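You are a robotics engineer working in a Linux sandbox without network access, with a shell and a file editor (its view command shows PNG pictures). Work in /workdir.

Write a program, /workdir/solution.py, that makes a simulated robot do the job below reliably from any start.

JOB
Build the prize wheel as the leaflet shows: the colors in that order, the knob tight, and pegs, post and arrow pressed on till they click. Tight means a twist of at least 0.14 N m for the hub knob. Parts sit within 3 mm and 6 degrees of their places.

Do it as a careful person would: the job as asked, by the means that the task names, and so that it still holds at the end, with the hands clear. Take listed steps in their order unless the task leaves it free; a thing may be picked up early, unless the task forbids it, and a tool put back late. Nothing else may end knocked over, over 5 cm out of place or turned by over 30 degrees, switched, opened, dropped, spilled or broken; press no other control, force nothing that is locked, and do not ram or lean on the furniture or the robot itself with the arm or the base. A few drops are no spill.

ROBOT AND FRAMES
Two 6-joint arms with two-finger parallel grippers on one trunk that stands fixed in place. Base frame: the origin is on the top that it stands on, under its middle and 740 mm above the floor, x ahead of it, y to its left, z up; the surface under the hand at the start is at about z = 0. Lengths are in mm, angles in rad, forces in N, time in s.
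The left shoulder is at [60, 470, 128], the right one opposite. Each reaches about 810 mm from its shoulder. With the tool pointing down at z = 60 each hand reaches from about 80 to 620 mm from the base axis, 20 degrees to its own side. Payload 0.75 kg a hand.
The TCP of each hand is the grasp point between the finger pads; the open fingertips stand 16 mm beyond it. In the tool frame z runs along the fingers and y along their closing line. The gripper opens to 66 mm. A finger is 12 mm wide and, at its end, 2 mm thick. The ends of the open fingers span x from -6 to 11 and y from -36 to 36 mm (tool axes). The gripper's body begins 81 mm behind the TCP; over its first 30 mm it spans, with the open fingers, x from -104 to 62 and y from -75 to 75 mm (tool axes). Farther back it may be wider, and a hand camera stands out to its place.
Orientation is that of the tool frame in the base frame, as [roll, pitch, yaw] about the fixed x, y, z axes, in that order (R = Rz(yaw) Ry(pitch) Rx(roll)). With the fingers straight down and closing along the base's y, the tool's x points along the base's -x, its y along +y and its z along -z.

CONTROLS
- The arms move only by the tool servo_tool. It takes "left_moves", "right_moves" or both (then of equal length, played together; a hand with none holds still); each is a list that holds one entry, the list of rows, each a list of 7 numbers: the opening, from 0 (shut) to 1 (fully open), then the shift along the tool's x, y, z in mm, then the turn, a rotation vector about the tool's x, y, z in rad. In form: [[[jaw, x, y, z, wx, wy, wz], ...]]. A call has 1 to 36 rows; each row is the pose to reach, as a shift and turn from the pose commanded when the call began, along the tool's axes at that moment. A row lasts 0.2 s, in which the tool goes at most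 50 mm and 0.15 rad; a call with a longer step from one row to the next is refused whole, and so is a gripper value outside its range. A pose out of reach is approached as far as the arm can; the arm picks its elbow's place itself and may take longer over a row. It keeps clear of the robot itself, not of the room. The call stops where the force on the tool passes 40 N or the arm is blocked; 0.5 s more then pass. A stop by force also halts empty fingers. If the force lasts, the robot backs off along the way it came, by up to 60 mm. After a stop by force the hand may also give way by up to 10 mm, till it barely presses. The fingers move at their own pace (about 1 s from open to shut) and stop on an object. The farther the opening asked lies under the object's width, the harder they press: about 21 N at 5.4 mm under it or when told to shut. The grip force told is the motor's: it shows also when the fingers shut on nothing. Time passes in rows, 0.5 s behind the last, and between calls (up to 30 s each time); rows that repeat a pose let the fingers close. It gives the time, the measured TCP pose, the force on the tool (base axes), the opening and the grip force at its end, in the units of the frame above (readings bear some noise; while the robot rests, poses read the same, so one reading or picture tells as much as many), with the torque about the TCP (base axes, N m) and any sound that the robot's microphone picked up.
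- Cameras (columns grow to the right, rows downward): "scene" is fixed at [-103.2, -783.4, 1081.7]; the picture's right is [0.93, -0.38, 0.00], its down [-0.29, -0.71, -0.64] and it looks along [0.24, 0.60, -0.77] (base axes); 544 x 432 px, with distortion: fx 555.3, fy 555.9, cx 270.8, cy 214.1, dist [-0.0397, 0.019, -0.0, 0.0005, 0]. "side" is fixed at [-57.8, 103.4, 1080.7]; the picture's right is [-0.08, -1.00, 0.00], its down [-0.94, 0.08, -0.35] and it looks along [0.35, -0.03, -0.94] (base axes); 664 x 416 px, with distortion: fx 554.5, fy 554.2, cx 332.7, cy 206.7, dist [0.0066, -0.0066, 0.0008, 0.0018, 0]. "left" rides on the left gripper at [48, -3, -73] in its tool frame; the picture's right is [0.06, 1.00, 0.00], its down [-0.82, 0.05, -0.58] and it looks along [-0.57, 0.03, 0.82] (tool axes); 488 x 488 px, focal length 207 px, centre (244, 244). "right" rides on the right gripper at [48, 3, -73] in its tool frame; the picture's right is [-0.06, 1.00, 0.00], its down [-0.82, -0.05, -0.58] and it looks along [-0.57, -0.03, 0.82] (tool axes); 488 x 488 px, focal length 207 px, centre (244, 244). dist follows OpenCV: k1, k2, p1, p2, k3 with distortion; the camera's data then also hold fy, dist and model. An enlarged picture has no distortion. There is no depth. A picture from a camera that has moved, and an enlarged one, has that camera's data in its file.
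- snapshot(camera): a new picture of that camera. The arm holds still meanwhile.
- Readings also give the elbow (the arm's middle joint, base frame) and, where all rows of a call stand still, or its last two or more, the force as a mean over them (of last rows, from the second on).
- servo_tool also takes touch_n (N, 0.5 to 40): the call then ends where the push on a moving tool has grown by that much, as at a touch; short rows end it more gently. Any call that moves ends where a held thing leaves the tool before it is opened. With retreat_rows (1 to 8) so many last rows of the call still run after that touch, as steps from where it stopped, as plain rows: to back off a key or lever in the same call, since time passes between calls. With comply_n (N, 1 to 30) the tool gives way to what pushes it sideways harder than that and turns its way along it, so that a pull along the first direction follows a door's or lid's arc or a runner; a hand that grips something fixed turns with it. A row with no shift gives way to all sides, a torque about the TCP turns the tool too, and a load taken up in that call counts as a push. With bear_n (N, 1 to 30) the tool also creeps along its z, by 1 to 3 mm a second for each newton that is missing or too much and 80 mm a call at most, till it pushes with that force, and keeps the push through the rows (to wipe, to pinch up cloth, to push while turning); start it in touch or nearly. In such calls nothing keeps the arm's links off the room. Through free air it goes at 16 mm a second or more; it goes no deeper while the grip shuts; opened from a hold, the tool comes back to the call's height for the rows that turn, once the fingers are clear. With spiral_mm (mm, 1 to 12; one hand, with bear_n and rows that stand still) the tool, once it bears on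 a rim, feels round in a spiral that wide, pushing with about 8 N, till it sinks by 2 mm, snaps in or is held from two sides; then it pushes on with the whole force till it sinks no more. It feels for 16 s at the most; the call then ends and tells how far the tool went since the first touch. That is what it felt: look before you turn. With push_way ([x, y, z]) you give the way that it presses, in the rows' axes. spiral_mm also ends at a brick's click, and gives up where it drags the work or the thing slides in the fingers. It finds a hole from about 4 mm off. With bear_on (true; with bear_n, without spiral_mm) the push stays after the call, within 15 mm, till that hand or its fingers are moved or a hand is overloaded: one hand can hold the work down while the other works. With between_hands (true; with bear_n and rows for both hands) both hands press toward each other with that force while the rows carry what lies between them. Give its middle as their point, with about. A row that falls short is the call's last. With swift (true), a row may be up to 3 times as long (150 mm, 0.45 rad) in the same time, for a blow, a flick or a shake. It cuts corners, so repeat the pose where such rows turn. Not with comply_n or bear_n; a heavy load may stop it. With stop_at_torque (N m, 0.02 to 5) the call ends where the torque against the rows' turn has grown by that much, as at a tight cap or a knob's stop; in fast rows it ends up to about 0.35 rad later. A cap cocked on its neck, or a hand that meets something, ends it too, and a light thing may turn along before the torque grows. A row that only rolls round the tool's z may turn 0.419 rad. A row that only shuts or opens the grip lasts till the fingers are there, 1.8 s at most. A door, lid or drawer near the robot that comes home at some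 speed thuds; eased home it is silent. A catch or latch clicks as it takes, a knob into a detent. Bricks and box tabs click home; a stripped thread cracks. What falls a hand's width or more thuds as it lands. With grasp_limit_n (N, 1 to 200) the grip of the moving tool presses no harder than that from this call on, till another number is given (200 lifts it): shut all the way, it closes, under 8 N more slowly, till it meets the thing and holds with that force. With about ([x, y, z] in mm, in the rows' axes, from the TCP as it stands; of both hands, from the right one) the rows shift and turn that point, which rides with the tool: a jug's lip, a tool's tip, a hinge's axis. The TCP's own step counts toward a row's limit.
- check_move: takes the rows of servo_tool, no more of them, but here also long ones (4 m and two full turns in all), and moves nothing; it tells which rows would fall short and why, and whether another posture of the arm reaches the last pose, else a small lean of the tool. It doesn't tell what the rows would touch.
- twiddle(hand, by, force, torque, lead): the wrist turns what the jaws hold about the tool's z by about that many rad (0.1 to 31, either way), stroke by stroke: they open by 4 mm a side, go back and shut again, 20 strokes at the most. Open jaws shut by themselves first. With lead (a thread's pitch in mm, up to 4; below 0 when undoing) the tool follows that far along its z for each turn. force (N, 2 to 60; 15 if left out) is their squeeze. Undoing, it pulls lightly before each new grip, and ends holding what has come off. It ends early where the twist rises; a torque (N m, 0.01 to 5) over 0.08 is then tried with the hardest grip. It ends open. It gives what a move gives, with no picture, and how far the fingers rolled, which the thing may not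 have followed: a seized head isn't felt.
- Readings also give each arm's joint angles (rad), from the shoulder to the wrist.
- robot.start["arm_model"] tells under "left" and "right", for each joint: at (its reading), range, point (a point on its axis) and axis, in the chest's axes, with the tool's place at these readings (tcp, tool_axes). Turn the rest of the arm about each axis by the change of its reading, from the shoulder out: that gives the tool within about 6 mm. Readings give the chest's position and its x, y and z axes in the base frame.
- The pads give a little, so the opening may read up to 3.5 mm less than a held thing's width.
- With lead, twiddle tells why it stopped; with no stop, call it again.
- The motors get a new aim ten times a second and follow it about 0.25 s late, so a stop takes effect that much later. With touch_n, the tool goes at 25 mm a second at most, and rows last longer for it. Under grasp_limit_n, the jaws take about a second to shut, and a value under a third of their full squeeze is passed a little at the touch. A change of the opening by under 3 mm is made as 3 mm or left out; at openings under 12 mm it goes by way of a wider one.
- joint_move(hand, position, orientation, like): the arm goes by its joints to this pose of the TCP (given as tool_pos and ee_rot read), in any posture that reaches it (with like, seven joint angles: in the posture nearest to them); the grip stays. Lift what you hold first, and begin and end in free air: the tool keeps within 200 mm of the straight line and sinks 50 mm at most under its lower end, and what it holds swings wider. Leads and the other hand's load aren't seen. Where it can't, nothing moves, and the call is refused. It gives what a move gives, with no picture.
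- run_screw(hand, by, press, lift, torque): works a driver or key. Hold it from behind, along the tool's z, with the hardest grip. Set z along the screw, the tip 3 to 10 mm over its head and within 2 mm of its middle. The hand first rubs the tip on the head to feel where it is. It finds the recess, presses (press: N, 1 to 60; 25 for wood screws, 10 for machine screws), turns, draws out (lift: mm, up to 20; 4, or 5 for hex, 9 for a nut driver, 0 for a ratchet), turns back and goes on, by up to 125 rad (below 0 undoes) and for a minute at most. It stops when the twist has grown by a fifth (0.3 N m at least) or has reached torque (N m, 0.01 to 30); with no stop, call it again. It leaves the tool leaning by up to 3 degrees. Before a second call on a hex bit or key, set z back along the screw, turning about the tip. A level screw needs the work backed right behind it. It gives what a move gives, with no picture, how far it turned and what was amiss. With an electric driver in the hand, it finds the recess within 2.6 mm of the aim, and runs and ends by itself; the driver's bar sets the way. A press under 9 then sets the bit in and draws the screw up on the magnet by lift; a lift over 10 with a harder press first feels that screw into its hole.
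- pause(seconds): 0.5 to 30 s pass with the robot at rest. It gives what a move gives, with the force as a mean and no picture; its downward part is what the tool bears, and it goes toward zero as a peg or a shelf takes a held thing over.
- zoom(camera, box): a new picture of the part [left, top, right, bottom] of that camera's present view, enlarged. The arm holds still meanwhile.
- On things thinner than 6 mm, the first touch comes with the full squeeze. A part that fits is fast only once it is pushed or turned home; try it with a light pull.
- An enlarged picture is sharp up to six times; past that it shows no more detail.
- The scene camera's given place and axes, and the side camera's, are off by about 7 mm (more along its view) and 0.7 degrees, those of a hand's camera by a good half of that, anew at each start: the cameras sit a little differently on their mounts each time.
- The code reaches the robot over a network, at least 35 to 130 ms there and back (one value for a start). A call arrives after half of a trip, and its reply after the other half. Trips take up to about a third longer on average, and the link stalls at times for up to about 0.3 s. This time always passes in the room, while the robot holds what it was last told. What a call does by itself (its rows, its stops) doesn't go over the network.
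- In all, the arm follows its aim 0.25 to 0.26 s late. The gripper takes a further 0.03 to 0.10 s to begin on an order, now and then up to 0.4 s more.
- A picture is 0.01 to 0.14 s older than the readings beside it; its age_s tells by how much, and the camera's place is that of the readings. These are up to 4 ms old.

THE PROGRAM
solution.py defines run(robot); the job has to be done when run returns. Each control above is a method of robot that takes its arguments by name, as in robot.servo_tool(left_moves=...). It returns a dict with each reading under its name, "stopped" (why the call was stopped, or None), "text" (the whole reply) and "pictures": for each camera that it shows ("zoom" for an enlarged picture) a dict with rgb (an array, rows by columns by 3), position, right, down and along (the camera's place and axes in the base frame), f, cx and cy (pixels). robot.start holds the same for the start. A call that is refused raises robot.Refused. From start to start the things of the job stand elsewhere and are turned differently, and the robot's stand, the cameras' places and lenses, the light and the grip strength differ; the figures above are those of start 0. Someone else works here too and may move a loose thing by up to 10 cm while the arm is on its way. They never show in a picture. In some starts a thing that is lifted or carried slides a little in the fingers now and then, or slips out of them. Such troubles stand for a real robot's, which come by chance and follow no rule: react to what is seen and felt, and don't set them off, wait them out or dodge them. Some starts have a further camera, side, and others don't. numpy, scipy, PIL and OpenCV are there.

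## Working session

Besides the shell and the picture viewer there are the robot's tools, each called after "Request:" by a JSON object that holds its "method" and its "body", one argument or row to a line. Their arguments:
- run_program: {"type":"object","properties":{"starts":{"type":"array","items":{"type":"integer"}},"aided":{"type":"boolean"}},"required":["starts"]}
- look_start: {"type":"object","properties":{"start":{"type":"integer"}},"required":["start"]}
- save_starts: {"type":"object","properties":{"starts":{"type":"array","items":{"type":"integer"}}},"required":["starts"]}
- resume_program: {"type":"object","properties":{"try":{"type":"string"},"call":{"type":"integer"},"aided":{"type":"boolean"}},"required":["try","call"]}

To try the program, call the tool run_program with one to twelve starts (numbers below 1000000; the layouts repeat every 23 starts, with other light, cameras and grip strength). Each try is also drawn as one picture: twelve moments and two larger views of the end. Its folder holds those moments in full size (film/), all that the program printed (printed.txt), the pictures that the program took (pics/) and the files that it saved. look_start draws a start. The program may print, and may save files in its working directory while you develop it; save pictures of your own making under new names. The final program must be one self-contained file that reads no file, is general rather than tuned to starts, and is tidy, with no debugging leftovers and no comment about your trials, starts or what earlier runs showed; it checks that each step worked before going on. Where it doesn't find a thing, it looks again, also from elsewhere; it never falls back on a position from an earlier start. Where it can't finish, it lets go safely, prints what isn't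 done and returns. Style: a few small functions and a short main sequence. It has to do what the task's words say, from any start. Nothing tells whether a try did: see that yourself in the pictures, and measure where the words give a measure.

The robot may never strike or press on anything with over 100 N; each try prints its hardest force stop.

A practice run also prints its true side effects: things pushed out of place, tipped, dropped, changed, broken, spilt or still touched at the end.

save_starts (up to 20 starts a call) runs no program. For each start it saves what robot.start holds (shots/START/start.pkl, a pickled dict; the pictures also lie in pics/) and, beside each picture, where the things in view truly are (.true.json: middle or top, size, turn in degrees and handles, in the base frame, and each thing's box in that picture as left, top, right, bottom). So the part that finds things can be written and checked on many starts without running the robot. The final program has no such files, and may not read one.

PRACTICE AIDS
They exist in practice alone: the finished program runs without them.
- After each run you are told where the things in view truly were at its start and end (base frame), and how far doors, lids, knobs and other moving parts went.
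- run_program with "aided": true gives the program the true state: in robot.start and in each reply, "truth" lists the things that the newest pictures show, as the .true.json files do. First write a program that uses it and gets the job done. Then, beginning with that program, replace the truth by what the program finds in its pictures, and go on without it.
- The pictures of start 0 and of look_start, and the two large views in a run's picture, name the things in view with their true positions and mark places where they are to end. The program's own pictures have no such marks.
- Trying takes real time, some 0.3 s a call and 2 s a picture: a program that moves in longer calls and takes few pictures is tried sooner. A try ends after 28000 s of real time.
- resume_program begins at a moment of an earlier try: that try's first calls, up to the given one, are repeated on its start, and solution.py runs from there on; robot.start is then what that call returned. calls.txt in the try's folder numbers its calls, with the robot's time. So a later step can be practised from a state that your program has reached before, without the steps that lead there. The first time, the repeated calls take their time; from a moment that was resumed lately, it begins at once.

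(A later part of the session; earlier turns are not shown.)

```bash
cd /workdir && cat src/d_model.py src/e_arm.py src/f_find.py
```

```text
# ---------------------------------------------------------------- where an arm truly is

class Model:
    """An arm's errors: joint offsets, sag of shoulder and elbow, the place of its foot and of its camera."""

    SPREAD = np.repeat([0.035, 0.012, 4.0, 0.008, 4.0, 0.009], [6, 2, 3, 3, 3, 3])

    def __init__(self, name):
        self.name, self.errors = name, np.zeros(len(self.SPREAD))

    @property
    def mount(self):
        return nudge(CAMERA[self.name], self.errors[14:])

    def tool(self, q):
        q = q + self.errors[:6] + np.r_[0, self.errors[6:8] * (q[1:3] - (0.4, 1.0)), 0, 0, 0]
        return self.foot() @ forward(self.name, q)

    def foot(self):
        return pose(shoulder(self.name) + self.errors[8:11], self.errors[11:14]) @ pose(-shoulder(self.name))

    def joints(self, tool):
        """The joint readings at which the tool truly has this pose; None out of reach."""
        q = backward(self.name, inv(self.foot()) @ tool)
        if q is not None:
            q = q - self.errors[:6]
            q[1:3] = (q[1:3] + self.errors[6:8] * (0.4, 1.0)) / (1 + self.errors[6:8])
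        return q


class Sighting:
    """Where a thing that lies still was seen, in the frame of the camera that saw it."""

    def __init__(self, view, key, found):
        self.arm, self.q, self.key, self.seen = view.arm, view.q, key, inv(view.camera) @ found.pose
        axes = np.kron(np.eye(2), found.pose[:3, :3])
        spread = axes.T @ inv(found.info + np.diag([1e-3] * 3 + [10.0] * 3)) @ axes
        self.weight = np.linalg.cholesky(inv(spread + np.diag([0.25] * 3 + [0.0012] * 3) ** 2)).T

    def miss(self, model, where):
        off = inv(model.tool(self.q) @ model.mount @ self.seen) @ where
        return self.weight @ np.r_[off[:3, 3], cv2.Rodrigues(off[:3, :3])[0][:, 0]]


def adjust(models, sightings, places):
    """Fits the arms' errors and the flat places of the things to the sightings; returns the new places."""
    size, first = len(Model.SPREAD), len(models) * len(Model.SPREAD)
    x = np.concatenate([model.errors / Model.SPREAD for model in models.values()] +
                       [[*place[:2, 3], yaw_of(place)] for place in places])
    prior = np.diag(np.where(np.arange(len(x)) < first, 1.0, 1e-9))

    def miss(sighting, values):
        models[sighting.arm].errors = values[:size] * Model.SPREAD
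        return sighting.miss(models[sighting.arm], flat(*values[size:]))

    for scale in (30, 20, 12, 8, 5, 4, 3, 3):
        info, pull = prior.copy(), -prior @ x * (np.arange(len(x)) < first)
        for sighting in sightings:
            own = np.r_[size * list(models).index(sighting.arm) + np.arange(size), first + 3 * sighting.key + np.arange(3)]
            now = miss(sighting, x[own])
            slopes = np.array([miss(sighting, x[own] + step) - now for step in np.eye(size + 3) * 1e-4]) * 1e4
            weight = 1 / (1 + (norm(now) / scale) ** 2)
            info[np.ix_(own, own)] += weight * slopes @ slopes.T
            pull[own] -= weight * slopes @ now
        x += np.linalg.solve(info, pull)
    for model, errors in zip(models.values(), x[:first].reshape(-1, size)):
        model.errors = errors * Model.SPREAD
    dbg('sigma', np.sqrt(np.diag(inv(info)))[:first].reshape(2, -1)[:, 14:17] * 4)  #D
    return [flat(*place) for place in x[first:].reshape(-1, 3)]


# ---------------------------------------------------------------- moving one arm

OPEN = 66.0
STIFFNESS = np.array([43, 265, 227, 10.4, 37, 10.4]) * 1000


def between(a, b, share):
    return nudge(a, gap(a, b) * share)


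def eased(count):
    """Shares of a way, for so many rows, that start and end gently."""
    t = np.arange(1, count + 1) / count
    return (t + t * t * (3 - 2 * t)) / 2


def jacobian(name, q):
    return np.array([gap(forward(name, q), forward(name, q + step)) for step in np.eye(6) * 1e-4]).T * 1e4


def joint_line(name, start, end, pace):
    """Joint angles from one posture to another, by about so many mm a row."""
    length = max(norm(gap(forward(name, start), forward(name, end))[:3]), abs(end - start).max() * 350)
    return [start + (end - start) * share for share in eased(int(length / pace) + 2)]


def lag(name, q):
    """How far each joint sags beyond its command, and how far friction keeps it behind."""
    tool, heading = forward(name, q), pose(turn=Z * q[0])
    elbow = apply(pose(turn=Y * q[1]), UPPER)[0]
    load = (0.75 * elbow + heading[:3, 0] @ (1.25 * (tool[:3, 3] - shoulder(name)) + (72 - 1.25 * HAND) * tool[:3, 2])) / 100
    wrist = np.cross(Z, tool[:3, 2]) @ (heading @ pose(turn=Y * (q[1] + q[2] - np.pi / 2)) @ pose(turn=X * q[3]))[:3, :2]
    return np.r_[0, 2.1 + 2.9 * load, 6, 6.2 * wrist, 0] / 1000, np.array([2.7, 9.4 + 1.4 * load, 7, 3, 3, 4]) / 1000


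class Arm:
    """An arm, led by its joint angles so that their sag and friction can be made up for."""

    def __init__(self, robot, name):
        self.robot, self.name, self.model = robot, name, Model(name)
        self.jaw, self.held, self.carried = OPEN, None, None
        self.note(robot.start)
        self.relax()

    def note(self, reply):
        turn = Rotation.from_euler("xyz", reply[self.name + "_ee_rot"]).as_rotvec()
        self.q = backward(self.name, pose(reply[self.name + "_tool_pos"], turn))
        self.width, self.reply = reply[self.name + "_gripper_width"], reply
        return reply

    @property
    def tool(self):
        return self.model.tool(self.q)

    @property
    def load(self):
        """Points on the held thing, in the tool frame."""
        return np.concatenate([apply(self.carried, prism.points) for prism in self.held.shape]) if self.held else np.zeros((0, 3))

    def command(self, push=0.0):
        """The pose to command so that the joints come to their goal and the tool pushes down with so many N."""
        sag, band = lag(self.name, self.goal)
        give = -push * jacobian(self.name, self.goal)[2] / STIFFNESS if push else 0
        return forward(self.name, self.goal - sag + self.lean * band + self.trim + give)

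    def relax(self):
        """Commands the pose that just holds the arm where it is."""
        self.goal, self.lean, self.trim = self.q, np.zeros(6), np.zeros(6)
        self.aim = self.command()
        angles = Rotation.from_matrix(self.aim[:3, :3]).as_euler("xyz")
        self.note(self.robot.joint_move(hand=self.name, position=self.aim[:3, 3].tolist(), orientation=angles.tolist(),
                                        like=[float(angle) for angle in self.reply[self.name + "_joint angles"]]))

    def follow(self, aims, **options):
        """Plays commanded poses as rows."""
        rows, start = [], self.aim
        for aim in aims:
            step = gap(self.aim, aim)
            count = int(max(norm(step[:3]) / 48, norm(step[3:]) / 0.14)) + 1
            rows += [between(self.aim, aim, (k + 1) / count) for k in range(count)]
            self.aim = aim
        while rows:
            steps = list(itertools.takewhile(lambda step: norm(turn_of(step)) < 2.2, inv(start) @ rows[:36]))
            moves = [[self.jaw / OPEN, *step[:3, 3].tolist(), *turn_of(step).tolist()] for step in steps]
            start, rows = rows[len(steps) - 1], rows[len(steps):]
            stopped = self.note(self.robot.servo_tool(**{self.name + "_moves": [moves]}, **options))["stopped"]
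            if stopped:
                self.relax()
                raise Trouble(f"the {self.name} arm {stopped}")

    def play(self, path, rest=1):
        """Follows a path of joint angles, after taking up the joints' slack."""
        if any(q is None for q in path):
            raise Trouble(f"a way leads out of the {self.name} arm's reach")
        ahead = path[min(2, len(path) - 1)] - self.goal
        self.lean = np.where(abs(ahead) > 0.003, 0.7 * np.sign(ahead), self.lean)
        aims = [self.command()]
        for q in path:
            self.trim *= np.exp(-abs(q - self.goal).max() / 0.3)
            self.goal, self.lean = q, np.clip(self.lean + (q - self.goal) / 0.002, -1, 1)
            aims.append(self.command())
        self.follow(aims + aims[-1:] * rest)

    def glide(self, tool, pace=5.0):
        """Moves the tool along a straight line, by so many mm a row."""
        start = self.model.tool(self.goal)
        step = gap(start, tool)
        count = int(max(norm(step[:3]), 150 * norm(step[3:])) / pace) + 2
        self.play([self.model.joints(between(start, tool, share)) for share in eased(count)])

    def settle(self, tool, point, tolerance):
        """Brings a point that rides with the tool to where this pose has it, by the wrist and the shoulder alone."""
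        self.glide(tool, 4)
        self.lean[:] = 0
        used, last = [1, 3, 4], np.zeros(3)
        for _ in range(12):
            miss = apply(tool, point) - apply(self.tool, point)
            if norm(miss[:2]) < tolerance and abs(miss[2]) < 0.9:
                break
            slopes = jacobian(self.name, self.q)[:, used]
            slopes = slopes[:3] + np.cross(slopes[3:].T, self.tool[:3, :3] @ point).T
            step = np.linalg.solve(slopes.T @ slopes + np.eye(3) * 400, slopes.T @ miss)
            step = np.clip(step, -0.02, 0.02) * (abs(step) * norm(slopes.T) > (0.7, 0.2, 0.2))
            way = np.where(step, np.sign(step), last)
            self.trim[used] += step * 0.8 + (way - last) * lag(self.name, self.q)[1][used] * 0.6
            last = way
            self.follow([self.command()] * 2)
        self.trim[used] -= last * lag(self.name, self.q)[1][used] * 0.6
        dbg('settle', _, miss)  #D

    def dip(self, depth):
        """Lowers the tool a little by the shoulder alone, which keeps the other joints still."""
        step = np.eye(6)[1] * depth / -jacobian(self.name, self.goal)[2, 1]
        self.play([self.goal + step * share for share in np.linspace(0, 1, int(abs(depth) / 1.5) + 2)[1:]], 2)

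    def grip(self, opening, **options):
        self.jaw = float(np.clip(opening, 0, OPEN))
        self.follow([self.aim] * 3, **options)

    def look(self, centre=None, size=0):
        """A picture; with a centre, an enlarged one that spans so many mm around it."""
        if centre is None:
            picture = self.robot.snapshot(camera=self.name)["pictures"][self.name]
        else:
            local = apply(inv(self.tool @ self.model.mount), centre)
            half = float(np.clip(size / 2 / local[2] * 207, 41, 240))
            middle = np.clip(local[:2] / local[2] * 207 + 244, half, 488 - half)
            corners = np.r_[middle - half, middle + half].round().astype(int).tolist()
            picture = self.robot.zoom(camera=self.name, box=corners)["pictures"]["zoom"]
        view = View(picture, self.name, self.width)
        view.place(self.model)
        return view


# ---------------------------------------------------------------- finding things on the table

HUES = {"red": 357, "orange": 22, "yellow": 47, "green": 138, "blue": 218, "purple": 268}
PINK, BRASS = 338, 40
TABLE = np.array([[-70.0, -650], [720, 650]])
MAST = [Prism(circle(54), 0, 70), Prism(circle(36), 70, 150), Prism(circle(22), 150, 900)]
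ARM_FOOT = [Prism(circle(104), 0, 30), Prism(circle(80), 30, 150), Prism(circle(50), 150, 300)]
WALL = [Prism(box(20, 1500, (790, 0)), 0, 900)]
FIXTURES = [(MAST + WALL, np.eye(4)), *((ARM_FOOT, flat(*shoulder(name)[:2])) for name in SIDE)]
# how a kind lies on the table, the height of its outline, the period of its turn, the step in which to try it
OUTLINES = {"base": (np.eye(4), PLATE_TOP, 2 * np.pi, 0.07), "disc": (np.eye(4), RIM_TOP, SIXTH, 0.07),
            "wedge": (np.eye(4), 14, 2 * np.pi, 0.15), "arrow": (np.eye(4), 9, 2 * np.pi, 0.15),
            "knob": (np.eye(4), 20, 1, 1), "bearing": (np.eye(4), 12, 1, 1),
            "peg": (LYING, 6.5, np.pi, 0.27), "post": (np.eye(4), 54.5, np.pi, 0.27)}


class Thing:
    """A part. Once it is mounted on a parent, its place counts in that parent's frame."""

    def __init__(self, kind, where):
        self.kind, self.shape, self.place = kind, SHAPES[kind], where
        self.parent = self.colour = self.hue = None

    def __str__(self):
        return f"{self.colour} {self.kind}" if self.colour else self.kind

    @property
    def pose(self):
        return self.parent.pose @ self.place if self.parent else self.place

    @pose.setter
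    def pose(self, where):
        self.place = inv(self.parent.pose) @ where if self.parent else where

    @property
    def solid(self):
        return self.shape, self.pose

    @property
    def middle(self):
        return apply(self.pose, extent(self.kind)[0])


def extent(kind):
    """The middle of a kind's shape, and its length from corner to corner."""
    points = np.concatenate([prism.points for prism in SHAPES[kind]])
    return (points.min(0) + points.max(0)) / 2, norm(points.max(0) - points.min(0))


def hue_gap(hue, other):
    return abs(wrap(hue - other, 360))


def tint(views, thing):
    """The hue, saturation and brightness of a thing, as medians over the views."""
    prism = thing.shape[0]
    points = prism.points if thing.kind == "peg" else prism.points[len(prism.corners):]
    points = apply(thing.pose, np.concatenate([points.mean(0) + (points - points.mean(0)) * k for k in (0.6, 0.75)]))
    colours = np.concatenate([view.colours(points) for view in views] + [np.zeros((1, 3))])
    return cv2.cvtColor(np.median(colours, 0).astype(np.float32)[None, None] / 255, cv2.COLOR_RGB2HSV)[0, 0]


def looks_right(views, thing):
    hue, saturation, value = tint(views, thing)
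    thing.hue = hue
    return {"wedge": saturation > (0.5 if hue_gap(hue, 35) < 25 else 0.2), "arrow": hue_gap(hue, PINK) < 16 and saturation > 0.35,
            "peg": hue_gap(hue, BRASS) < 14 and saturation > 0.62, "knob": value < 0.45 and saturation < 0.5,
            "base": value < 0.6 and saturation < 0.4}.get(thing.kind, saturation < 0.55)


def name_colours(wedges):
    misses = [[hue_gap(wedge.hue, hue) ** 2 for hue in HUES.values()] for wedge in wedges]
    for row, column in zip(*optimize.linear_sum_assignment(misses)):
        wedges[row].colour = list(HUES)[column]


def near(views, point, most=4):
    """The closest views that show a point."""
    shown = [view for view in views if view.sees(point[None])[0] and norm(point - view.eye) < 2.2 * view.eye[2] + 60]
    return sorted(shown, key=lambda view: norm(point - view.eye) / view.focal)[:most]


def edge_map(views, solids, grid, cell):
    """The views' edges on a level grid, outside the known solids: strength and doubled direction, as a complex number."""
    total, cover = np.zeros(grid.shape[:2], np.complex64), np.zeros(grid.shape[:2], np.float32)
    for view in views:
        mask = view.free.copy()
        for shape, where in solids:
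            for prism in shape:
                view.cover(mask, apply(where, prism.points), 2)
        pixels, distance = view.pixel(grid), norm(grid - view.eye)
        seen = cv2.erode(view.sample(mask, pixels, cv2.BORDER_CONSTANT), np.ones((3, 3))) * (distance < 2.2 * view.eye[2] + 60)
        level = cv2.GaussianBlur(view.sample(view.smooth, pixels), (0, 0), 0.7)
        tensor = ((cv2.Sobel(level, -1, 0, 1) + 1j * cv2.Sobel(level, -1, 1, 0)) ** 2).sum(2) / 64
        floor = (7 * np.minimum(cell * view.focal / distance, 1.5)) ** 2
        weight = seen * (300 / distance) ** 3
        total += tensor / (abs(tensor) + floor) * weight
        cover += weight
    return total / (cover + 0.05)


def likely_places(views, kind, solids, area, count, cell):
    """The poses in an area where the outline of a kind matches the views' edges best."""
    rest, height, period, step = OUTLINES[kind]
    grid = np.stack([*np.meshgrid(*(np.arange(a, b, cell) for a, b in area.T), indexing="ij")], -1)
    grid = np.insert(grid, 2, height, -1).astype(np.float32)
    edges = edge_map(views, solids, grid, cell)
    parts = [cv2.GaussianBlur(np.ascontiguousarray(part), (0, 0), 0.8) for part in (edges.real, edges.imag)]
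    points, ways = (np.concatenate(a) for a in zip(*(p.edges(apply(inv(rest), Z * 3000), cell / 2) for p in SHAPES[kind])))
    points, ways = apply(rest, points), ways @ rest[:3, :3].T
    keep = (abs(points[:, 2] - height) < 5) & (norm(ways[:, :2]) > 0.3)
    points, ways, half = points[keep, :2], ways[keep, :2], int(norm(points[:, :2]).max() / cell) + 2
    yaws, scores = np.arange(0, period, step), []
    for yaw in yaws:
        kernel = np.zeros((2 * half + 1,) * 2, np.complex64)
        across = turned(ways, yaw + np.pi / 2) @ [1, 1j]
        np.add.at(kernel, tuple((turned(points, yaw) / cell + half).round().astype(int).T), (across / abs(across)) ** 2)
        scores.append(sum(cv2.filter2D(part, -1, np.ascontiguousarray(k), borderType=cv2.BORDER_CONSTANT)
                          for part, k in zip(parts, (kernel.real, kernel.imag))).astype(np.float16))
    best, which = np.max(scores, 0).astype(np.float32), np.argmax(scores, 0)
    peaks = np.argwhere((best == ndimage.maximum_filter(best, int(14 / cell) | 1)) & (best > 0.12 * len(points)))
    peaks = sorted(map(tuple, peaks), key=lambda peak: -best[peak])[:count]
    return [flat(*grid[peak][:2], yaws[which[peak]]) @ rest for peak in peaks]


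def settle_on_table(views, kind, guess, solids, slack=(3, 3, 0.3, 0.002, 0.002, 0.15), reach=3):
    """The best fit of a kind near a guess; a peg or a base is also tried the other way round."""
    middle = apply(guess, (0, 0, 11 * (kind == "peg")))
    ways = [guess] + [pose(middle, Z * np.pi) @ pose(-middle) @ guess] * (kind in ("peg", "base"))
    solids = [solid for solid in solids if norm(solid[1][:2, 3] - middle[:2]) < 260]
    return max((fit(views, SHAPES[kind], way, slack, reach, solids) for way in ways), key=lambda found: found.count)


def search(views, kind, solids, count=1, area=TABLE, least=0.6):
    """Up to count things of a kind that the views show apart from the known solids, the surest first."""
    found = []
    for guess in likely_places(views, kind, solids, area, 2 * count + 6, 3.0 if kind in ("base", "disc") else 1.5):
        thing = Thing(kind, guess)
        close = near(views, thing.middle)
        if close and looks_right(close, thing):
            result = settle_on_table(close, kind, guess, solids)
            thing.pose, thing.share = result.pose, result.share
            if result.share > least and result.count >= 12:
                found.append(thing)
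    kept = []
    for thing in sorted(found, key=lambda thing: -thing.share):
        if all(norm(thing.middle - other.middle) > 12 for other in kept):
            kept.append(thing)
    return kept[:count]


def colour_wheels(view):
    """Rings of six patches of the wedges' colours in a picture, each as the patches' pixels by colour."""
    hue, saturation, value = cv2.split(cv2.cvtColor(view.rgb.astype(np.float32) / 255, cv2.COLOR_RGB2HSV))
    nearest = np.argmin([hue_gap(hue, h) for h in HUES.values()], 0)
    patches = []
    for k, colour in enumerate(HUES):
        vivid = (saturation > (0.62 if colour in ("orange", "yellow") else 0.35)) & (value > 0.15) & (view.free > 0)
        mask = cv2.morphologyEx((vivid & (nearest == k)).astype(np.uint8), cv2.MORPH_OPEN, np.ones((3, 3)))
        _, _, stats, centres = cv2.connectedComponentsWithStats(mask)
        patches.append(centres[1:][stats[1:, 4] > 15] + 0.5)
    for seed in patches[3] if all(map(len, patches)) else ():
        spots = np.tile(seed, (6, 1))
        for _ in range(2):
            spots = np.array([found[norm(found - spots.mean(0)).argmin()] for found in patches])
        order = np.argsort(np.arctan2(*(spots - spots.mean(0)).T[::-1]))
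        wheel = spots[order] - spots.mean(0)
        if norm(wheel + np.roll(wheel, 3, 0)).max() < 0.3 * norm(wheel).mean():
            yield {list(HUES)[k]: spots[k] for k in order}


def find_leaflet(views):
    """The leaflet, and the angle of each colour on its wheel "from above", counted from the side of the arrow."""
    centre = np.array([48.0, -90, 0])
    options = []
    for view in views:
        for wheel in colour_wheels(view):
            pixels = np.array(list(wheel.values()))
            spot = view.on_level(pixels.mean(0), apply(LEANING, centre)[2])
            rays = view.on_level(pixels, 0) - view.eye
            for yaw in np.arange(-0.8, 0.81, 0.04):
                sheet = flat(0, 0, yaw) @ LEANING
                sheet[:3, 3] = spot - sheet[:3, :3] @ centre
                hits = view.eye + rays * ((spot - view.eye) @ sheet[:3, 2] / (rays @ sheet[:3, 2]))[:, None]
                spokes = (apply(inv(sheet), hits) - centre) @ [1j, -1, 0]
                options.append((abs(spokes - 20 * np.exp(1j * (wrap(-np.angle(spokes) + SIXTH / 2, SIXTH) + np.angle(spokes)))).mean(),
                                sheet, dict(zip(wheel, np.angle(spokes)))))
    for miss, sheet, angles in sorted(options, key=lambda option: option[0])[:12:3]:
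        result = fit(near(views, apply(sheet, (100, 0, 0)), 8), SHAPES["leaflet"], sheet, (12, 12, 1, 0.003, 0.003, 0.1), 25)
        if miss < 2.5 and result.share > 0.6:
            return Thing("leaflet", result.pose), angles
    return None, None
```

```bash
cd /workdir && cat src/g_room.py src/h_plan.py src/i_bench.py src/j_hands.py
```

```text
# ---------------------------------------------------------------- keeping the arms clear

def surface(low, high, step=14):
    """Points on the faces of a box."""
    axes = [np.linspace(a, b, int((b - a) / step) + 2) for a, b in zip(low, high)]
    grid = np.stack(np.meshgrid(*axes), -1).reshape(-1, 3)
    return grid[(np.isclose(grid, low) | np.isclose(grid, high)).any(1)]


def finger_skin():
    sections, points = np.array(FINGER)[::-1], []
    for z in 16 - np.linspace(0, 97 ** 0.7, 24) ** (1 / 0.7):
        x0, x1, y0, y1 = (np.interp(z, sections[:, 0], column) for column in sections.T[1:])
        points += [(x, y, z) for x in np.linspace(x0, x1, 9) for y in (y0, y1)]
    return np.array(points)


def leaflet_steps(width):
    return [Prism(box(10, width, (x, 0)), -3, 0) for x in range(5, 301, 10)]


SKIN = finger_skin()
BODY = np.concatenate([surface((-25, -76, -111), (25, 76, -81)), surface((-104, -40, -111), (0, 40, -81)),
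                       surface((-135, -40, -165), (0, 40, -111)), surface((25, -22, -100), (68, 22, -60)),
                       surface((-32, -36, -230), (32, 36, -111))])
EASY = np.array([[-2.6, -1.5, 0.26, -2.0, 0.3, -2.9], [2.6, 1.17, 2.95, 2.0, 2.12, 2.9]])
SAFE_HEIGHT = 110.0


def finger_points(opening):
    half = SKIN + Y * opening / 2
    return np.r_[half, half * (1, -1, 1)]


def strain(q):
    """A cost for joint angles near their limits or a stretched posture; infinite beyond."""
    spare = -1 if q is None else np.minimum(q - EASY[0], (EASY[1] - q) * (1, 3, 1, 1, 1.5, 1))
    return np.inf if np.min(spare) < 0 else 3 * np.clip(0.45 - spare, 0, None).sum() + 0.3 * abs(q[3]) + 0.1 * abs(q[5])


def within_reach(arm, tool):
    """The joint angles for a pose, drawn toward the shoulder as far as needed; and by how much."""
    inward = (shoulder(arm.name) - apply(tool, -Z * HAND)) * (1, 1, 0)
    for pull in range(0, 160, 6):
        q = arm.model.joints(pose(inward / norm(inward) * pull) @ tool)
        if q is not None and q[2] > EASY[0, 2]:
            return q, pull
    return None, 0


def column(arm, tool, step=12):
    """The joint angles on the way up from a pose, till the hand and its load are at a safe height."""
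    lowest = apply(tool, np.r_[finger_points(OPEN), BODY, arm.load])[:, 2].min()
    height = max(SAFE_HEIGHT - lowest, 1)
    return [within_reach(arm, raised(tool, height * share))[0] for share in eased(int(height / step) + 2)]


class Room:
    """The heights of all that stands on the table, grown sideways by several margins."""

    CORNER, SIZE = np.array([-350, -850]), (1250, 1700)

    def __init__(self, solids):
        pieces = [apply(where, prism.points) for shape, where in solids for prism in shape if prism.hides]
        self.heights = np.zeros(self.SIZE, np.int16)
        for points in sorted(pieces, key=lambda points: points[:, 2].max()):
            hull = cv2.convexHull((points[:, :2] - self.CORNER)[:, ::-1].round().astype(np.int32))
            cv2.fillConvexPoly(self.heights, hull, int(round(points[:, 2].max())))
        self.grown = {margin: cv2.dilate(self.heights, np.ones((2 * margin + 1,) * 2)) for margin in (0, 3, 7, 18)}

    def cells(self, points):
        return tuple(np.clip((points[:, :2] - self.CORNER).round().astype(int), 0, np.array(self.SIZE) - 1).T)

    def spare(self, points, margin):
        return (points[:, 2] - self.grown[margin][self.cells(points)]).min()

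    def cost(self, arm, q, opening, passing=False):
        """What speaks against a posture; infinite where the arm would touch something."""
        if strain(q) == np.inf and not (passing and q is not None):
            return np.inf
        tool = arm.model.tool(q)
        elbow = apply(pose(shoulder(arm.name), Z * q[0]) @ pose(turn=Y * q[1]), UPPER)
        body = np.r_[apply(tool, BODY), np.linspace(apply(tool, -Z * HAND), elbow, 12) - Z * 35]
        fingers = apply(tool, np.r_[finger_points(opening), arm.load] if passing else finger_points(opening))
        if self.spare(fingers, 0) < 0.5 or self.spare(body, 7) < 4:
            return np.inf
        cost = 1.0 * (self.spare(body, 18) < 12)
        if passing:
            return cost + 2.0 * (self.spare(fingers, 18) < 12)
        return cost + strain(q) + 2.0 * (self.spare(fingers, 3) < 0.5) + 0.5 * (self.spare(fingers, 7) < 0.5)

    def approach_cost(self, arm, tool, opening, rise):
        """The cost of a pose that is approached from above, in a straight line over the last so many mm."""
        cost = self.cost(arm, arm.model.joints(tool), opening)
        if cost < np.inf and strain(arm.model.joints(raised(tool, SAFE_HEIGHT))) == np.inf:
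            cost += 0.3 * strain(arm.model.joints(raised(tool, rise)))
            if cost < np.inf:
                cost += 0.3 * max(self.cost(arm, q, opening) for q in column(arm, tool, step=30))
        return cost

    def route(self, arm, start, end):
        """The best path of joint angles between two postures at a safe height."""
        def drawn_in(q):
            tool = arm.model.tool(q)
            wrist = (apply(tool, -Z * HAND) - shoulder(arm.name)) * (1, 1, 0)
            return arm.model.joints(pose(wrist * (290 / norm(wrist) - 1) + Z * 30) @ tool)

        first, last, middle = drawn_in(start), drawn_in(end), (start + end) / 2 - np.eye(6)[1] * 0.15
        best = np.inf, None
        for vias in ([], [middle], [first], [last], [first, last]):
            stops = [start, *(via for via in vias if via is not None), end]
            path = [q for a, b in zip(stops, stops[1:]) for q in joint_line(arm.name, a, b, 30)]
            cost = sum(self.cost(arm, q, arm.width, True) for q in path[1:-1]) + 0.5 * len(vias)
            best = min(best, (cost, path), key=lambda option: option[0])
            if cost < 1.5:
                break
        if best[0] == np.inf:
            raise Trouble(f"no free way for the {arm.name} arm")
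        return best[1]

    def free_spots(self, radius):
        """Places on the table with so much free room around them."""
        room = cv2.distanceTransform((self.heights == 0).astype(np.uint8), cv2.DIST_L2, 3)
        spots = np.array([(x, y) for x in range(60, 480, 15) for y in range(-420, 421, 15)])
        spare = room[self.cells(spots)] - radius
        return spots[spare > 0], spare[spare > 0]


# ---------------------------------------------------------------- choosing an arm and a grip

TURNS = np.arange(24) * np.pi / 12
TILTS = (0, 0.25, -0.25, 0.5, -0.5)
TIPS = np.array([3.5, 0, 16])
# how far above its seat a part first meets what it goes on, and how far the fingers open beyond it to let go
ENTRY = {"bearing": 55, "disc": 43, "knob": 12, "wedge": 4.5, "peg": 9.4, "post": 14.7, "arrow": 8}
LEEWAY = 7.0


class Grip:
    """The tool's pose in a part's frame, given by the middle of the fingertips. A grip that is not final only serves to move it."""

    def __init__(self, tips, yaw, tilt, width, cost=None, final=True):
        self.tool = pose(tips, Z * yaw) @ DOWN @ pose(turn=Y * tilt) @ pose(-TIPS)
        self.width, self.cost, self.final = width, 3 * abs(tilt) if cost is None else cost, final

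    def opening(self, leeway=LEEWAY):
        return min(self.width + leeway, OPEN)


def upright_grips(height, sides, tilts=TILTS, **options):
    return [Grip(Z * (height + 4.8 * abs(np.sin(tilt))), yaw, tilt, width, **options) for yaw, width in sides for tilt in tilts]


def peg_grips():
    """A lying peg is taken aslant, so that the hand can stand it up; the camera's side up is best."""
    return [Grip((5 - 4.8 * np.cos(slant), 0, 13), yaw, slant * side, 13, abs(slant - 0.87) * 3 + extra, slant < 1.05)
            for yaw, side, extra in ((0, -1, 0), (np.pi, 1, 0.5)) for slant in (0.79, 0.87, 0.96, 1.25, 1.57)]


ROUND = {width: [(yaw, width) for yaw in TURNS] for width in (13, 30, 32, 33)}
GRIPS = {"bearing": upright_grips(2.5, ROUND[32]),
         "disc": upright_grips(12, ROUND[30]),
         "knob": [Grip(pose(turn=Z * yaw)[:3, :3] @ (-TIPS[0], 0, 6), yaw, 0, 33) for yaw in TURNS] +
                 upright_grips(6, ROUND[33][::2], TILTS[1:], final=False),
         "wedge": upright_grips(6.5, [(np.pi / 2, 51), (-np.pi / 2, 51)], (0, 0.2, -0.2, 0.4, -0.4, 0.6, -0.6)),
         "peg": peg_grips() + upright_grips(7, ROUND[13][::2], (0, 0.4, -0.4)),
         "post": upright_grips(28, [(k * np.pi / 2, (13.8, 19.3)[k % 2]) for k in range(4)], (*TILTS, 0.75, -0.75)),
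         "arrow": upright_grips(3, [(0, 15.7), (np.pi, 15.7)])}


def hold_cost(room, arm, where, grip, leeway, rise):
    tool = where @ grip.tool
    if tool[2, 2] > -0.4 or abs(tool[2, 1]) > 0.2:
        return np.inf
    return room.approach_cost(arm, tool, grip.opening(leeway), rise)


def options(room, arms, thing, places, leeway, rise):
    """For each arm and grip that can hold a thing at one of the places: the least cost, and that place."""
    found, known = {}, {}
    for arm, grip in itertools.product(arms, GRIPS[thing.kind]):
        for where in places:
            key = arm.name, grip.width, (np.round(where @ grip.tool, 2) + 0.0).tobytes()
            if key not in known:
                known[key] = hold_cost(room, arm, where, grip, leeway, rise)
            if known[key] < found.get((arm, grip), (np.inf,))[0]:
                found[arm, grip] = known[key], where
    return found


def stopover(room, thing, firsts, seconds):
    """The best way to set a thing down on the table, so that it can be taken up again: cost, arm, grip and place."""
    spots, spare = room.free_spots(extent(thing.kind)[1] / 2 + 8)
    firsts, seconds = (sorted(costs, key=costs.get)[:8] for costs in (firsts, seconds))
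    shoulders = {arm.name: shoulder(arm.name)[:2] for arm, _ in firsts + seconds}.values()
    far = np.max([abs(norm(spots - at) - 380) for at in shoulders], 0)
    chosen, best = [], (np.inf,) * 4
    for spot in spots[np.argsort(np.clip(far, 130, None) - 2 * np.clip(spare, 0, 25))]:
        if all(norm(spot - other) > 35 for other in chosen) and len(chosen) < (6 if best[0] < np.inf else 30):
            chosen.append(spot)
            for yaw in TURNS[::2]:
                where = flat(*spot, yaw) @ OUTLINES[thing.kind][0] @ pose(-extent(thing.kind)[0] * (1, 1, 0))
                down, up = ([(hold_cost(room, *key[:1], where, key[1], 14, 25) + key[1].cost + rank / 8, *key) for rank, key in enumerate(keys)]
                            for keys in (firsts, seconds))
                first = min(down, key=lambda option: option[0])
                best = min(best, (first[0] + min(option[0] for option in up), *first[1:], where), key=lambda option: option[0])
    return best


def plan(room, arms, thing, seats, shunned=()):
    """The arm and grip to take a thing with, where to bring it, and whether that is one of its seats."""
    picks = options(room, arms, thing, [thing.pose], LEEWAY, 25)
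    places = options(room, arms, thing, seats, LEEWAY - 2, ENTRY[thing.kind] + 12)
    firsts = {key: cost + key[1].cost + 3 * shunned.count(key) for key, (cost, _) in picks.items()}
    seconds = {key: cost + key[1].cost + 3 * shunned.count(key) for key, (cost, _) in places.items() if key[1].final}
    if not firsts or not seconds:
        raise Trouble(f"no hand can {'mount' if firsts else 'take'} the {thing}")
    direct = {key: picks[key][0] + seconds[key] for key in seconds if key in picks}
    best = min(direct, key=direct.get, default=None)
    bound = min(firsts.values()) + min(seconds.values()) + 4
    if best is None or direct[best] > bound:
        cost, arm, grip, where = stopover(room, thing, firsts, seconds)
        if cost < np.inf and (best is None or direct[best] > bound + cost / 2):
            dbg('plan relay', thing, arm.name, GRIPS[thing.kind].index(grip), round(cost, 1), where[:2, 3], best and round(direct[best], 1))  #D
            return arm, grip, where, False
    if best is None:
        raise Trouble(f"no way to bring the {thing} to its seat")
    dbg('plan', thing, best[0].name, GRIPS[thing.kind].index(best[1]), round(picks[best][0], 1), round(seconds[best], 1))  #D
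    return *best, places[best][1], True


# ---------------------------------------------------------------- the two arms and what they know of the table

class Bench:
    def __init__(self, robot):
        self.arms = [Arm(robot, name) for name in SIDE]
        self.things, self.views, self.colours = [], [], None
        self.leaflet = leaflet_steps(700), flat(500, 0) @ LEANING

    def all(self, kind):
        return [thing for thing in self.things if thing.kind == kind]

    def solids(self, *without):
        without += tuple(arm.held for arm in self.arms)
        return FIXTURES + [thing.solid for thing in self.things if thing not in without]

    def room(self, *without):
        return Room(self.solids(*without) + [self.leaflet])

    def move(self, arm, tool):
        """Brings a hand up, and over to the safe height above a pose."""
        up, end = column(arm, arm.model.tool(arm.goal)), column(arm, tool)[-1]
        if up[-1] is None or end is None:
            raise Trouble(f"a place is out of the {arm.name} arm's reach")
        arm.play(up + self.room().route(arm, up[-1], end))

    def park(self, arm):
        rest = flat(290, 430 * SIDE[arm.name], 0, 240) @ DOWN
        if norm(gap(arm.tool, rest)[:3]) > 40:
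            self.move(arm, rest)

    def travel(self, arm, tool):
        for other in self.arms:
            if other is not arm:
                self.park(other)
        self.move(arm, tool)

    def view(self, arm, target, distance=330, yaw=0.0, tilt=0.0, roll=0.0):
        """A picture of a point from above, or from as near to that as the arm can get; None where it can't."""
        target, room, best = np.array(target, float), self.room(), (np.inf, None)
        heading = np.arctan2(*(target - shoulder(arm.name))[1::-1])
        for extra, lean in itertools.product((0, 30, 60), np.arange(-0.8, 0.7, 0.2)):
            tool = pose(turn=Z * (heading + yaw)) @ DOWN @ pose(turn=Y * (tilt + lean)) @ pose(turn=X * roll)
            tool[:3, 3] = target - tool[:3, :3] @ (CAMERA[arm.name][:3, 3] + (distance + extra) * np.array([-0.13, 0, 0.99]))
            if apply(tool, np.r_[BODY, [TIPS]])[:, 2].min() > SAFE_HEIGHT:
                cost = room.cost(arm, arm.model.joints(tool), OPEN) + 2.5 * abs(lean) + extra / 40
                best = min(best, (cost, tool), key=lambda option: option[0])
        if best[1] is not None:
            arm.jaw = OPEN
            self.travel(arm, best[1])
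            return arm.look()


# ---------------------------------------------------------------- getting to know the table

SURVEY = [(330, 420), (540, 400), (520, 130), (310, 150), (340, 20), (90, 60), (110, 280)]
SECOND_SURVEY = [(230, 520), (430, 520), (600, 270), (420, 270), (480, 20), (200, 20), (210, 240), (20, 200), (30, 330)]
ANGLES = [(0, 0, 0.35), (1.2, 0, 0), (2.3, 0.3, -0.3), (0.3, -0.4, -0.35), (-1.2, 0, 0), (-2.3, 0.3, 0.3)]
PARTS = {"base": 1, "disc": 1, "wedge": 6, "arrow": 1, "knob": 1, "bearing": 1, "peg": 6, "post": 1}
ROUGH = (10, 10, 10, 0.05, 0.05, 0.05)


def survey(bench, spots, distance=330, yaw=0.0):
    views = [bench.view(arm, (x, y * SIDE[arm.name], 0), distance, yaw * SIDE[arm.name]) for arm in bench.arms for x, y in spots]
    return [view for view in views if view]


def rough_base(views):
    """The base as single views show it before the arms are calibrated: the views that agree, each with its fit."""
    found = []
    for view in views:
        guesses = [guess for guess in likely_places([view], "base", [], TABLE, 3, 5.0) if looks_right([view], Thing("base", guess))]
        fits = [settle_on_table([view], "base", guess, [], ROUGH, 20) for guess in guesses]
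        found += [(view, result) for result in fits if result.count > 60 and result.share > 0.65]

    def agreeing(result):
        return [(view, other) for view, other in found if (abs(gap(result.pose, other.pose)) < (60, 60, 50, 0.2, 0.2, 0.3)).all()]
    return max((agreeing(result) for _, result in found), key=lambda group: sum(result.count for _, result in group), default=[])


def refine(bench, sightings, things):
    """Adjusts the arms' models, the views and the things' places to sightings; returns the share of them that agree."""
    models = {arm.name: arm.model for arm in bench.arms}
    places = adjust(models, sightings, [thing.pose for thing in things])
    for thing, where in zip(things, places):
        thing.pose = where
    for view in bench.views:
        view.place(models[view.arm])
    dbg('refine', ' '.join('%s%d:%.0f' % (s.arm[0], s.key, norm(s.miss(models[s.arm], places[s.key]))) for s in sightings))  #D
    return np.mean([norm(s.miss(models[s.arm], places[s.key])) < 6 for s in sightings])


def calibrate(bench):
    """Learns where the hands and their cameras truly are, from many views of the large parts; tells if that worked."""
    found = rough_base(bench.views)
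    if not found:
        return False
    base = Thing("base", max(found, key=lambda pair: pair[1].count)[1].pose)
    bench.views += filter(None, [bench.view(arm, base.pose[:3, 3] * (1, 1, 0), 240, *angles) for arm in bench.arms for angles in ANGLES])
    found = rough_base(bench.views)
    if min(sum(view.arm == name for view, _ in found) for name in SIDE) < 3:
        return False
    refine(bench, [Sighting(view, 0, result) for view, result in found], [base])
    things = [base]
    for kind in ("disc", "wedge"):
        things += search(bench.views, kind, FIXTURES + [thing.solid for thing in things], PARTS[kind], least=0.4)
    for slack, reach in ((3, 5), (1.5, 2)):
        sightings = []
        for view, (key, thing) in itertools.product(bench.views, enumerate(things)):
            if norm(thing.middle - view.eye) < 480:
                result = fit([view], thing.shape, thing.pose, slack * np.array([1, 1, 1, 0.0033, 0.0033, 0.005]), reach)
                if result.count > (15 if thing.kind == "wedge" else 60) and result.share > 0.65:
                    sightings.append(Sighting(view, key, result))
        agreed = refine(bench, sightings, things) if sightings else 0
    bench.things = [base]
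    return agreed > 0.75


def find_parts(bench):
    """Adds the parts that the views show and that are not known yet; returns what is still missing."""
    if not bench.colours:
        leaflet, bench.colours = find_leaflet(bench.views)
        if leaflet:
            bench.leaflet = leaflet_steps(424), leaflet.pose
    board = SHAPES["leaflet"], bench.leaflet[1]
    for kind, count in PARTS.items():
        if len(bench.all(kind)) < count:
            bench.things += search(bench.views, kind, bench.solids() + [board], count - len(bench.all(kind)))
    name_colours(bench.all("wedge"))
    return [kind for kind, count in PARTS.items() if len(bench.all(kind)) < count] + ["leaflet"] * (not bench.colours)


def get_to_know(bench):
    for yaw in (0, 0.6, -0.6):
        bench.things, bench.views = [], survey(bench, SURVEY, 330, yaw)
        if calibrate(bench):
            break
    else:
        raise Trouble("the base was not found")
    missing = find_parts(bench)
    for yaw in (0.8, -0.8):
        if missing:
            dbg('missing', missing)  #D
            bench.views += survey(bench, SECOND_SURVEY, 260, yaw)
            missing = find_parts(bench)
    dbg(' '.join('%s(%d,%d)%.2f' % (t, *t.middle[:2], getattr(t, 'share', 0)) for t in bench.things), missing)  #D
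    return missing


# ---------------------------------------------------------------- looking closely

LOOSE = (4, 4, 0.4, 0.003, 0.003, 0.2)


def hiders(bench, arm, thing):
    """The solids that may hide a thing from a hand's camera."""
    others = [solid for solid in bench.solids(thing)[len(FIXTURES):] if norm(solid[1][:2, 3] - thing.middle[:2]) < 220]
    return others + [(arm.held.shape, arm.tool @ arm.carried)] if arm.held else others


def examine(bench, arm, thing):
    """Corrects the place of a loose thing by a close picture; tells whether it is still there."""
    view = arm.look(thing.middle, extent(thing.kind)[1] + 20)
    result = settle_on_table([view], thing.kind, thing.pose, hiders(bench, arm, thing), LOOSE, 5)
    dbg('examine', thing, result.count, round(result.share, 2), gap(thing.pose, result.pose))  #D
    there = result.share > 0.55 and result.count > 20
    if there:
        thing.pose = result.pose
    return there


def find_again(bench, arm, thing):
    """Looks for a thing that is not where it was, first nearby and then all over the table."""
    last, views = thing.middle * (1, 1, 0), []
    area = np.clip([last[:2] - 240, last[:2] + 240], *TABLE)
    looks = [(arm, last, 300, yaw) for yaw in (0, 1.4, -1.4)]
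    looks += [(other, (x, y * SIDE[other.name], 0), 300) for other in bench.arms for x, y in SURVEY + SECOND_SURVEY]
    for count, look in enumerate(looks):
        views += filter(None, [bench.view(*look)])
        solids = bench.solids(thing) + [(SHAPES["leaflet"], bench.leaflet[1])]
        for found in search(views[-3:], thing.kind, solids, 1, area if count < 3 else TABLE):
            if thing.kind != "wedge" or hue_gap(found.hue, thing.hue) < 25:
                dbg('found again', thing, last, found.middle, found.share)  #D
                thing.pose = found.pose
                return
    raise Trouble(f"the {thing} is lost")


def check_hold(arm):
    """Measures how the held thing sits between the fingers."""
    thing, tool = arm.held, arm.tool
    guess = tool @ arm.carried
    view = arm.look(apply(guess, extent(thing.kind)[0]), extent(thing.kind)[1] + 14)
    result = fit([view], thing.shape, guess, (2.5, 0.6, 2.5, 0.025, 0.12, 0.04), 4, pivot=view.camera @ inv(arm.model.mount) @ pose(TIPS))
    carried = arm.model.mount @ inv(view.camera) @ result.pose
    dbg('hold', thing, result.count, round(result.share, 2), gap(arm.carried, carried), arm.width)  #D
    if result.share < 0.5:
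        raise Trouble(f"the {thing} sits badly in the hand")
    arm.carried = carried


def locate(bench, arm, thing, point, size, slack):
    """Corrects the place of the base or the disc by a picture around a point on it; tells whether it was seen there."""
    view, spin = arm.look(point, size), 0.15 if thing.kind == "disc" else 0.01 * slack
    shift, pivot = (slack, slack, 0.5, 0.004, 0.004), thing.pose
    result = fit([view], thing.shape, thing.pose, (*shift, spin), 2 + 1.5 * slack, hiders(bench, arm, thing), pivot)
    dbg('locate', thing, result.count, round(result.share, 2), gap(thing.pose, result.pose), apply(result.pose @ inv(thing.pose), point) - point)  #D
    there = result.share > 0.5 and result.count > 20
    if there:
        thing.pose = result.pose
    return there


# ---------------------------------------------------------------- taking and placing

def come_down(arm, tool):
    arm.play(column(arm, tool, 10)[::-1] + [arm.model.joints(tool)])


def moved(before, after):
    step = gap(before, after)
    return norm(step[:3]) > 5 or norm(step[3:]) > 0.2


def take(bench, thing, seats, shunned):
    """Picks a thing up; returns the arm, where the thing is to go, and whether that is one of its seats."""
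    for _ in range(6):
        planned = thing.pose
        arm, grip, target, final = plan(bench.room(thing), bench.arms, thing, seats, shunned)
        arm.jaw = OPEN
        bench.travel(arm, planned @ grip.tool)
        there = examine(bench, arm, thing)
        if there and not moved(planned, thing.pose):
            arm.grip(grip.opening())
            tool = thing.pose @ grip.tool
            top = max(apply(thing.pose, prism.points)[:, 2].max() for prism in thing.shape)
            come_down(arm, raised(tool, top + 10 - apply(tool, TIPS)[2]))
            there = examine(bench, arm, thing)
            if there and not moved(planned, thing.pose):
                break
        if not there:
            find_again(bench, arm, thing)
    else:
        raise Trouble(f"the {thing} does not keep its place")
    shunned.append((arm, grip))
    arm.settle(thing.pose @ grip.tool, TIPS, 1.0)
    arm.grip(0)
    dbg('grip', arm.width, arm.reply[arm.name + '_grip_force'])  #D
    if abs(arm.width - grip.width + 1) > 4:
        arm.grip(grip.opening(12))
        raise Trouble(f"the fingers missed the {thing}")
    carried = inv(arm.tool) @ thing.pose
    arm.held, arm.carried = thing, pose(-Y * (carried @ grip.tool)[1, 3]) @ carried
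    arm.play(column(arm, arm.model.tool(arm.goal), 8))
    check_hold(arm)
    shunned.pop()
    return arm, target, final


def let_go(arm, leeway):
    """Opens the fingers and lifts the hand."""
    thing, arm.held = arm.held, None
    arm.grip(arm.width + 2 + leeway)
    thing.pose = arm.tool @ arm.carried
    arm.play(column(arm, arm.model.tool(arm.goal), 8))


def set_down(bench, arm, where):
    thing = arm.held
    bench.travel(arm, where @ inv(arm.carried))
    check_hold(arm)
    tool = where @ inv(arm.carried)
    come_down(arm, raised(tool, 8))
    arm.glide(raised(tool, -1.5), 2.5)
    let_go(arm, 10)
    thing.pose = where


def height_over(arm, seat):
    return apply(inv(seat), (arm.tool @ arm.carried)[:3, 3])[2]


def enter(bench, arm, parent, seat):
    """Brings the held thing over its seat and lowers it till it has gone in by a few mm."""
    thing, entry = arm.held, ENTRY[arm.held.kind]

    def tool(height):
        return raised(parent.pose @ seat, height) @ inv(arm.carried)

    bench.travel(arm, tool(entry))
    locate(bench, arm, parent, parent.middle, 330, 3)
    come_down(arm, tool(entry + 12))
    for miss in [(0, 0)] * 3 + list(ring(1.0, 5)):
        check_hold(arm)
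        locate(bench, arm, parent, apply(parent.pose @ seat, Z * entry), 110, 1)
        arm.settle(pose((*miss, 0)) @ tool(entry + 2), arm.carried[:3, 3], 0.45)
        for depth in (5, 4, 3):
            arm.dip(depth)
            dbg('dip', entry - height_over(arm, parent.pose @ seat), apply(inv(parent.pose @ seat), (arm.tool @ arm.carried)[:3, 3])[:2])  #D
            if height_over(arm, parent.pose @ seat) < entry - 2.5:
                return tool(0)
        arm.dip(-10)
        arm.glide(tool(entry + 12), 3)
    raise Trouble(f"the {thing} does not go in")
```

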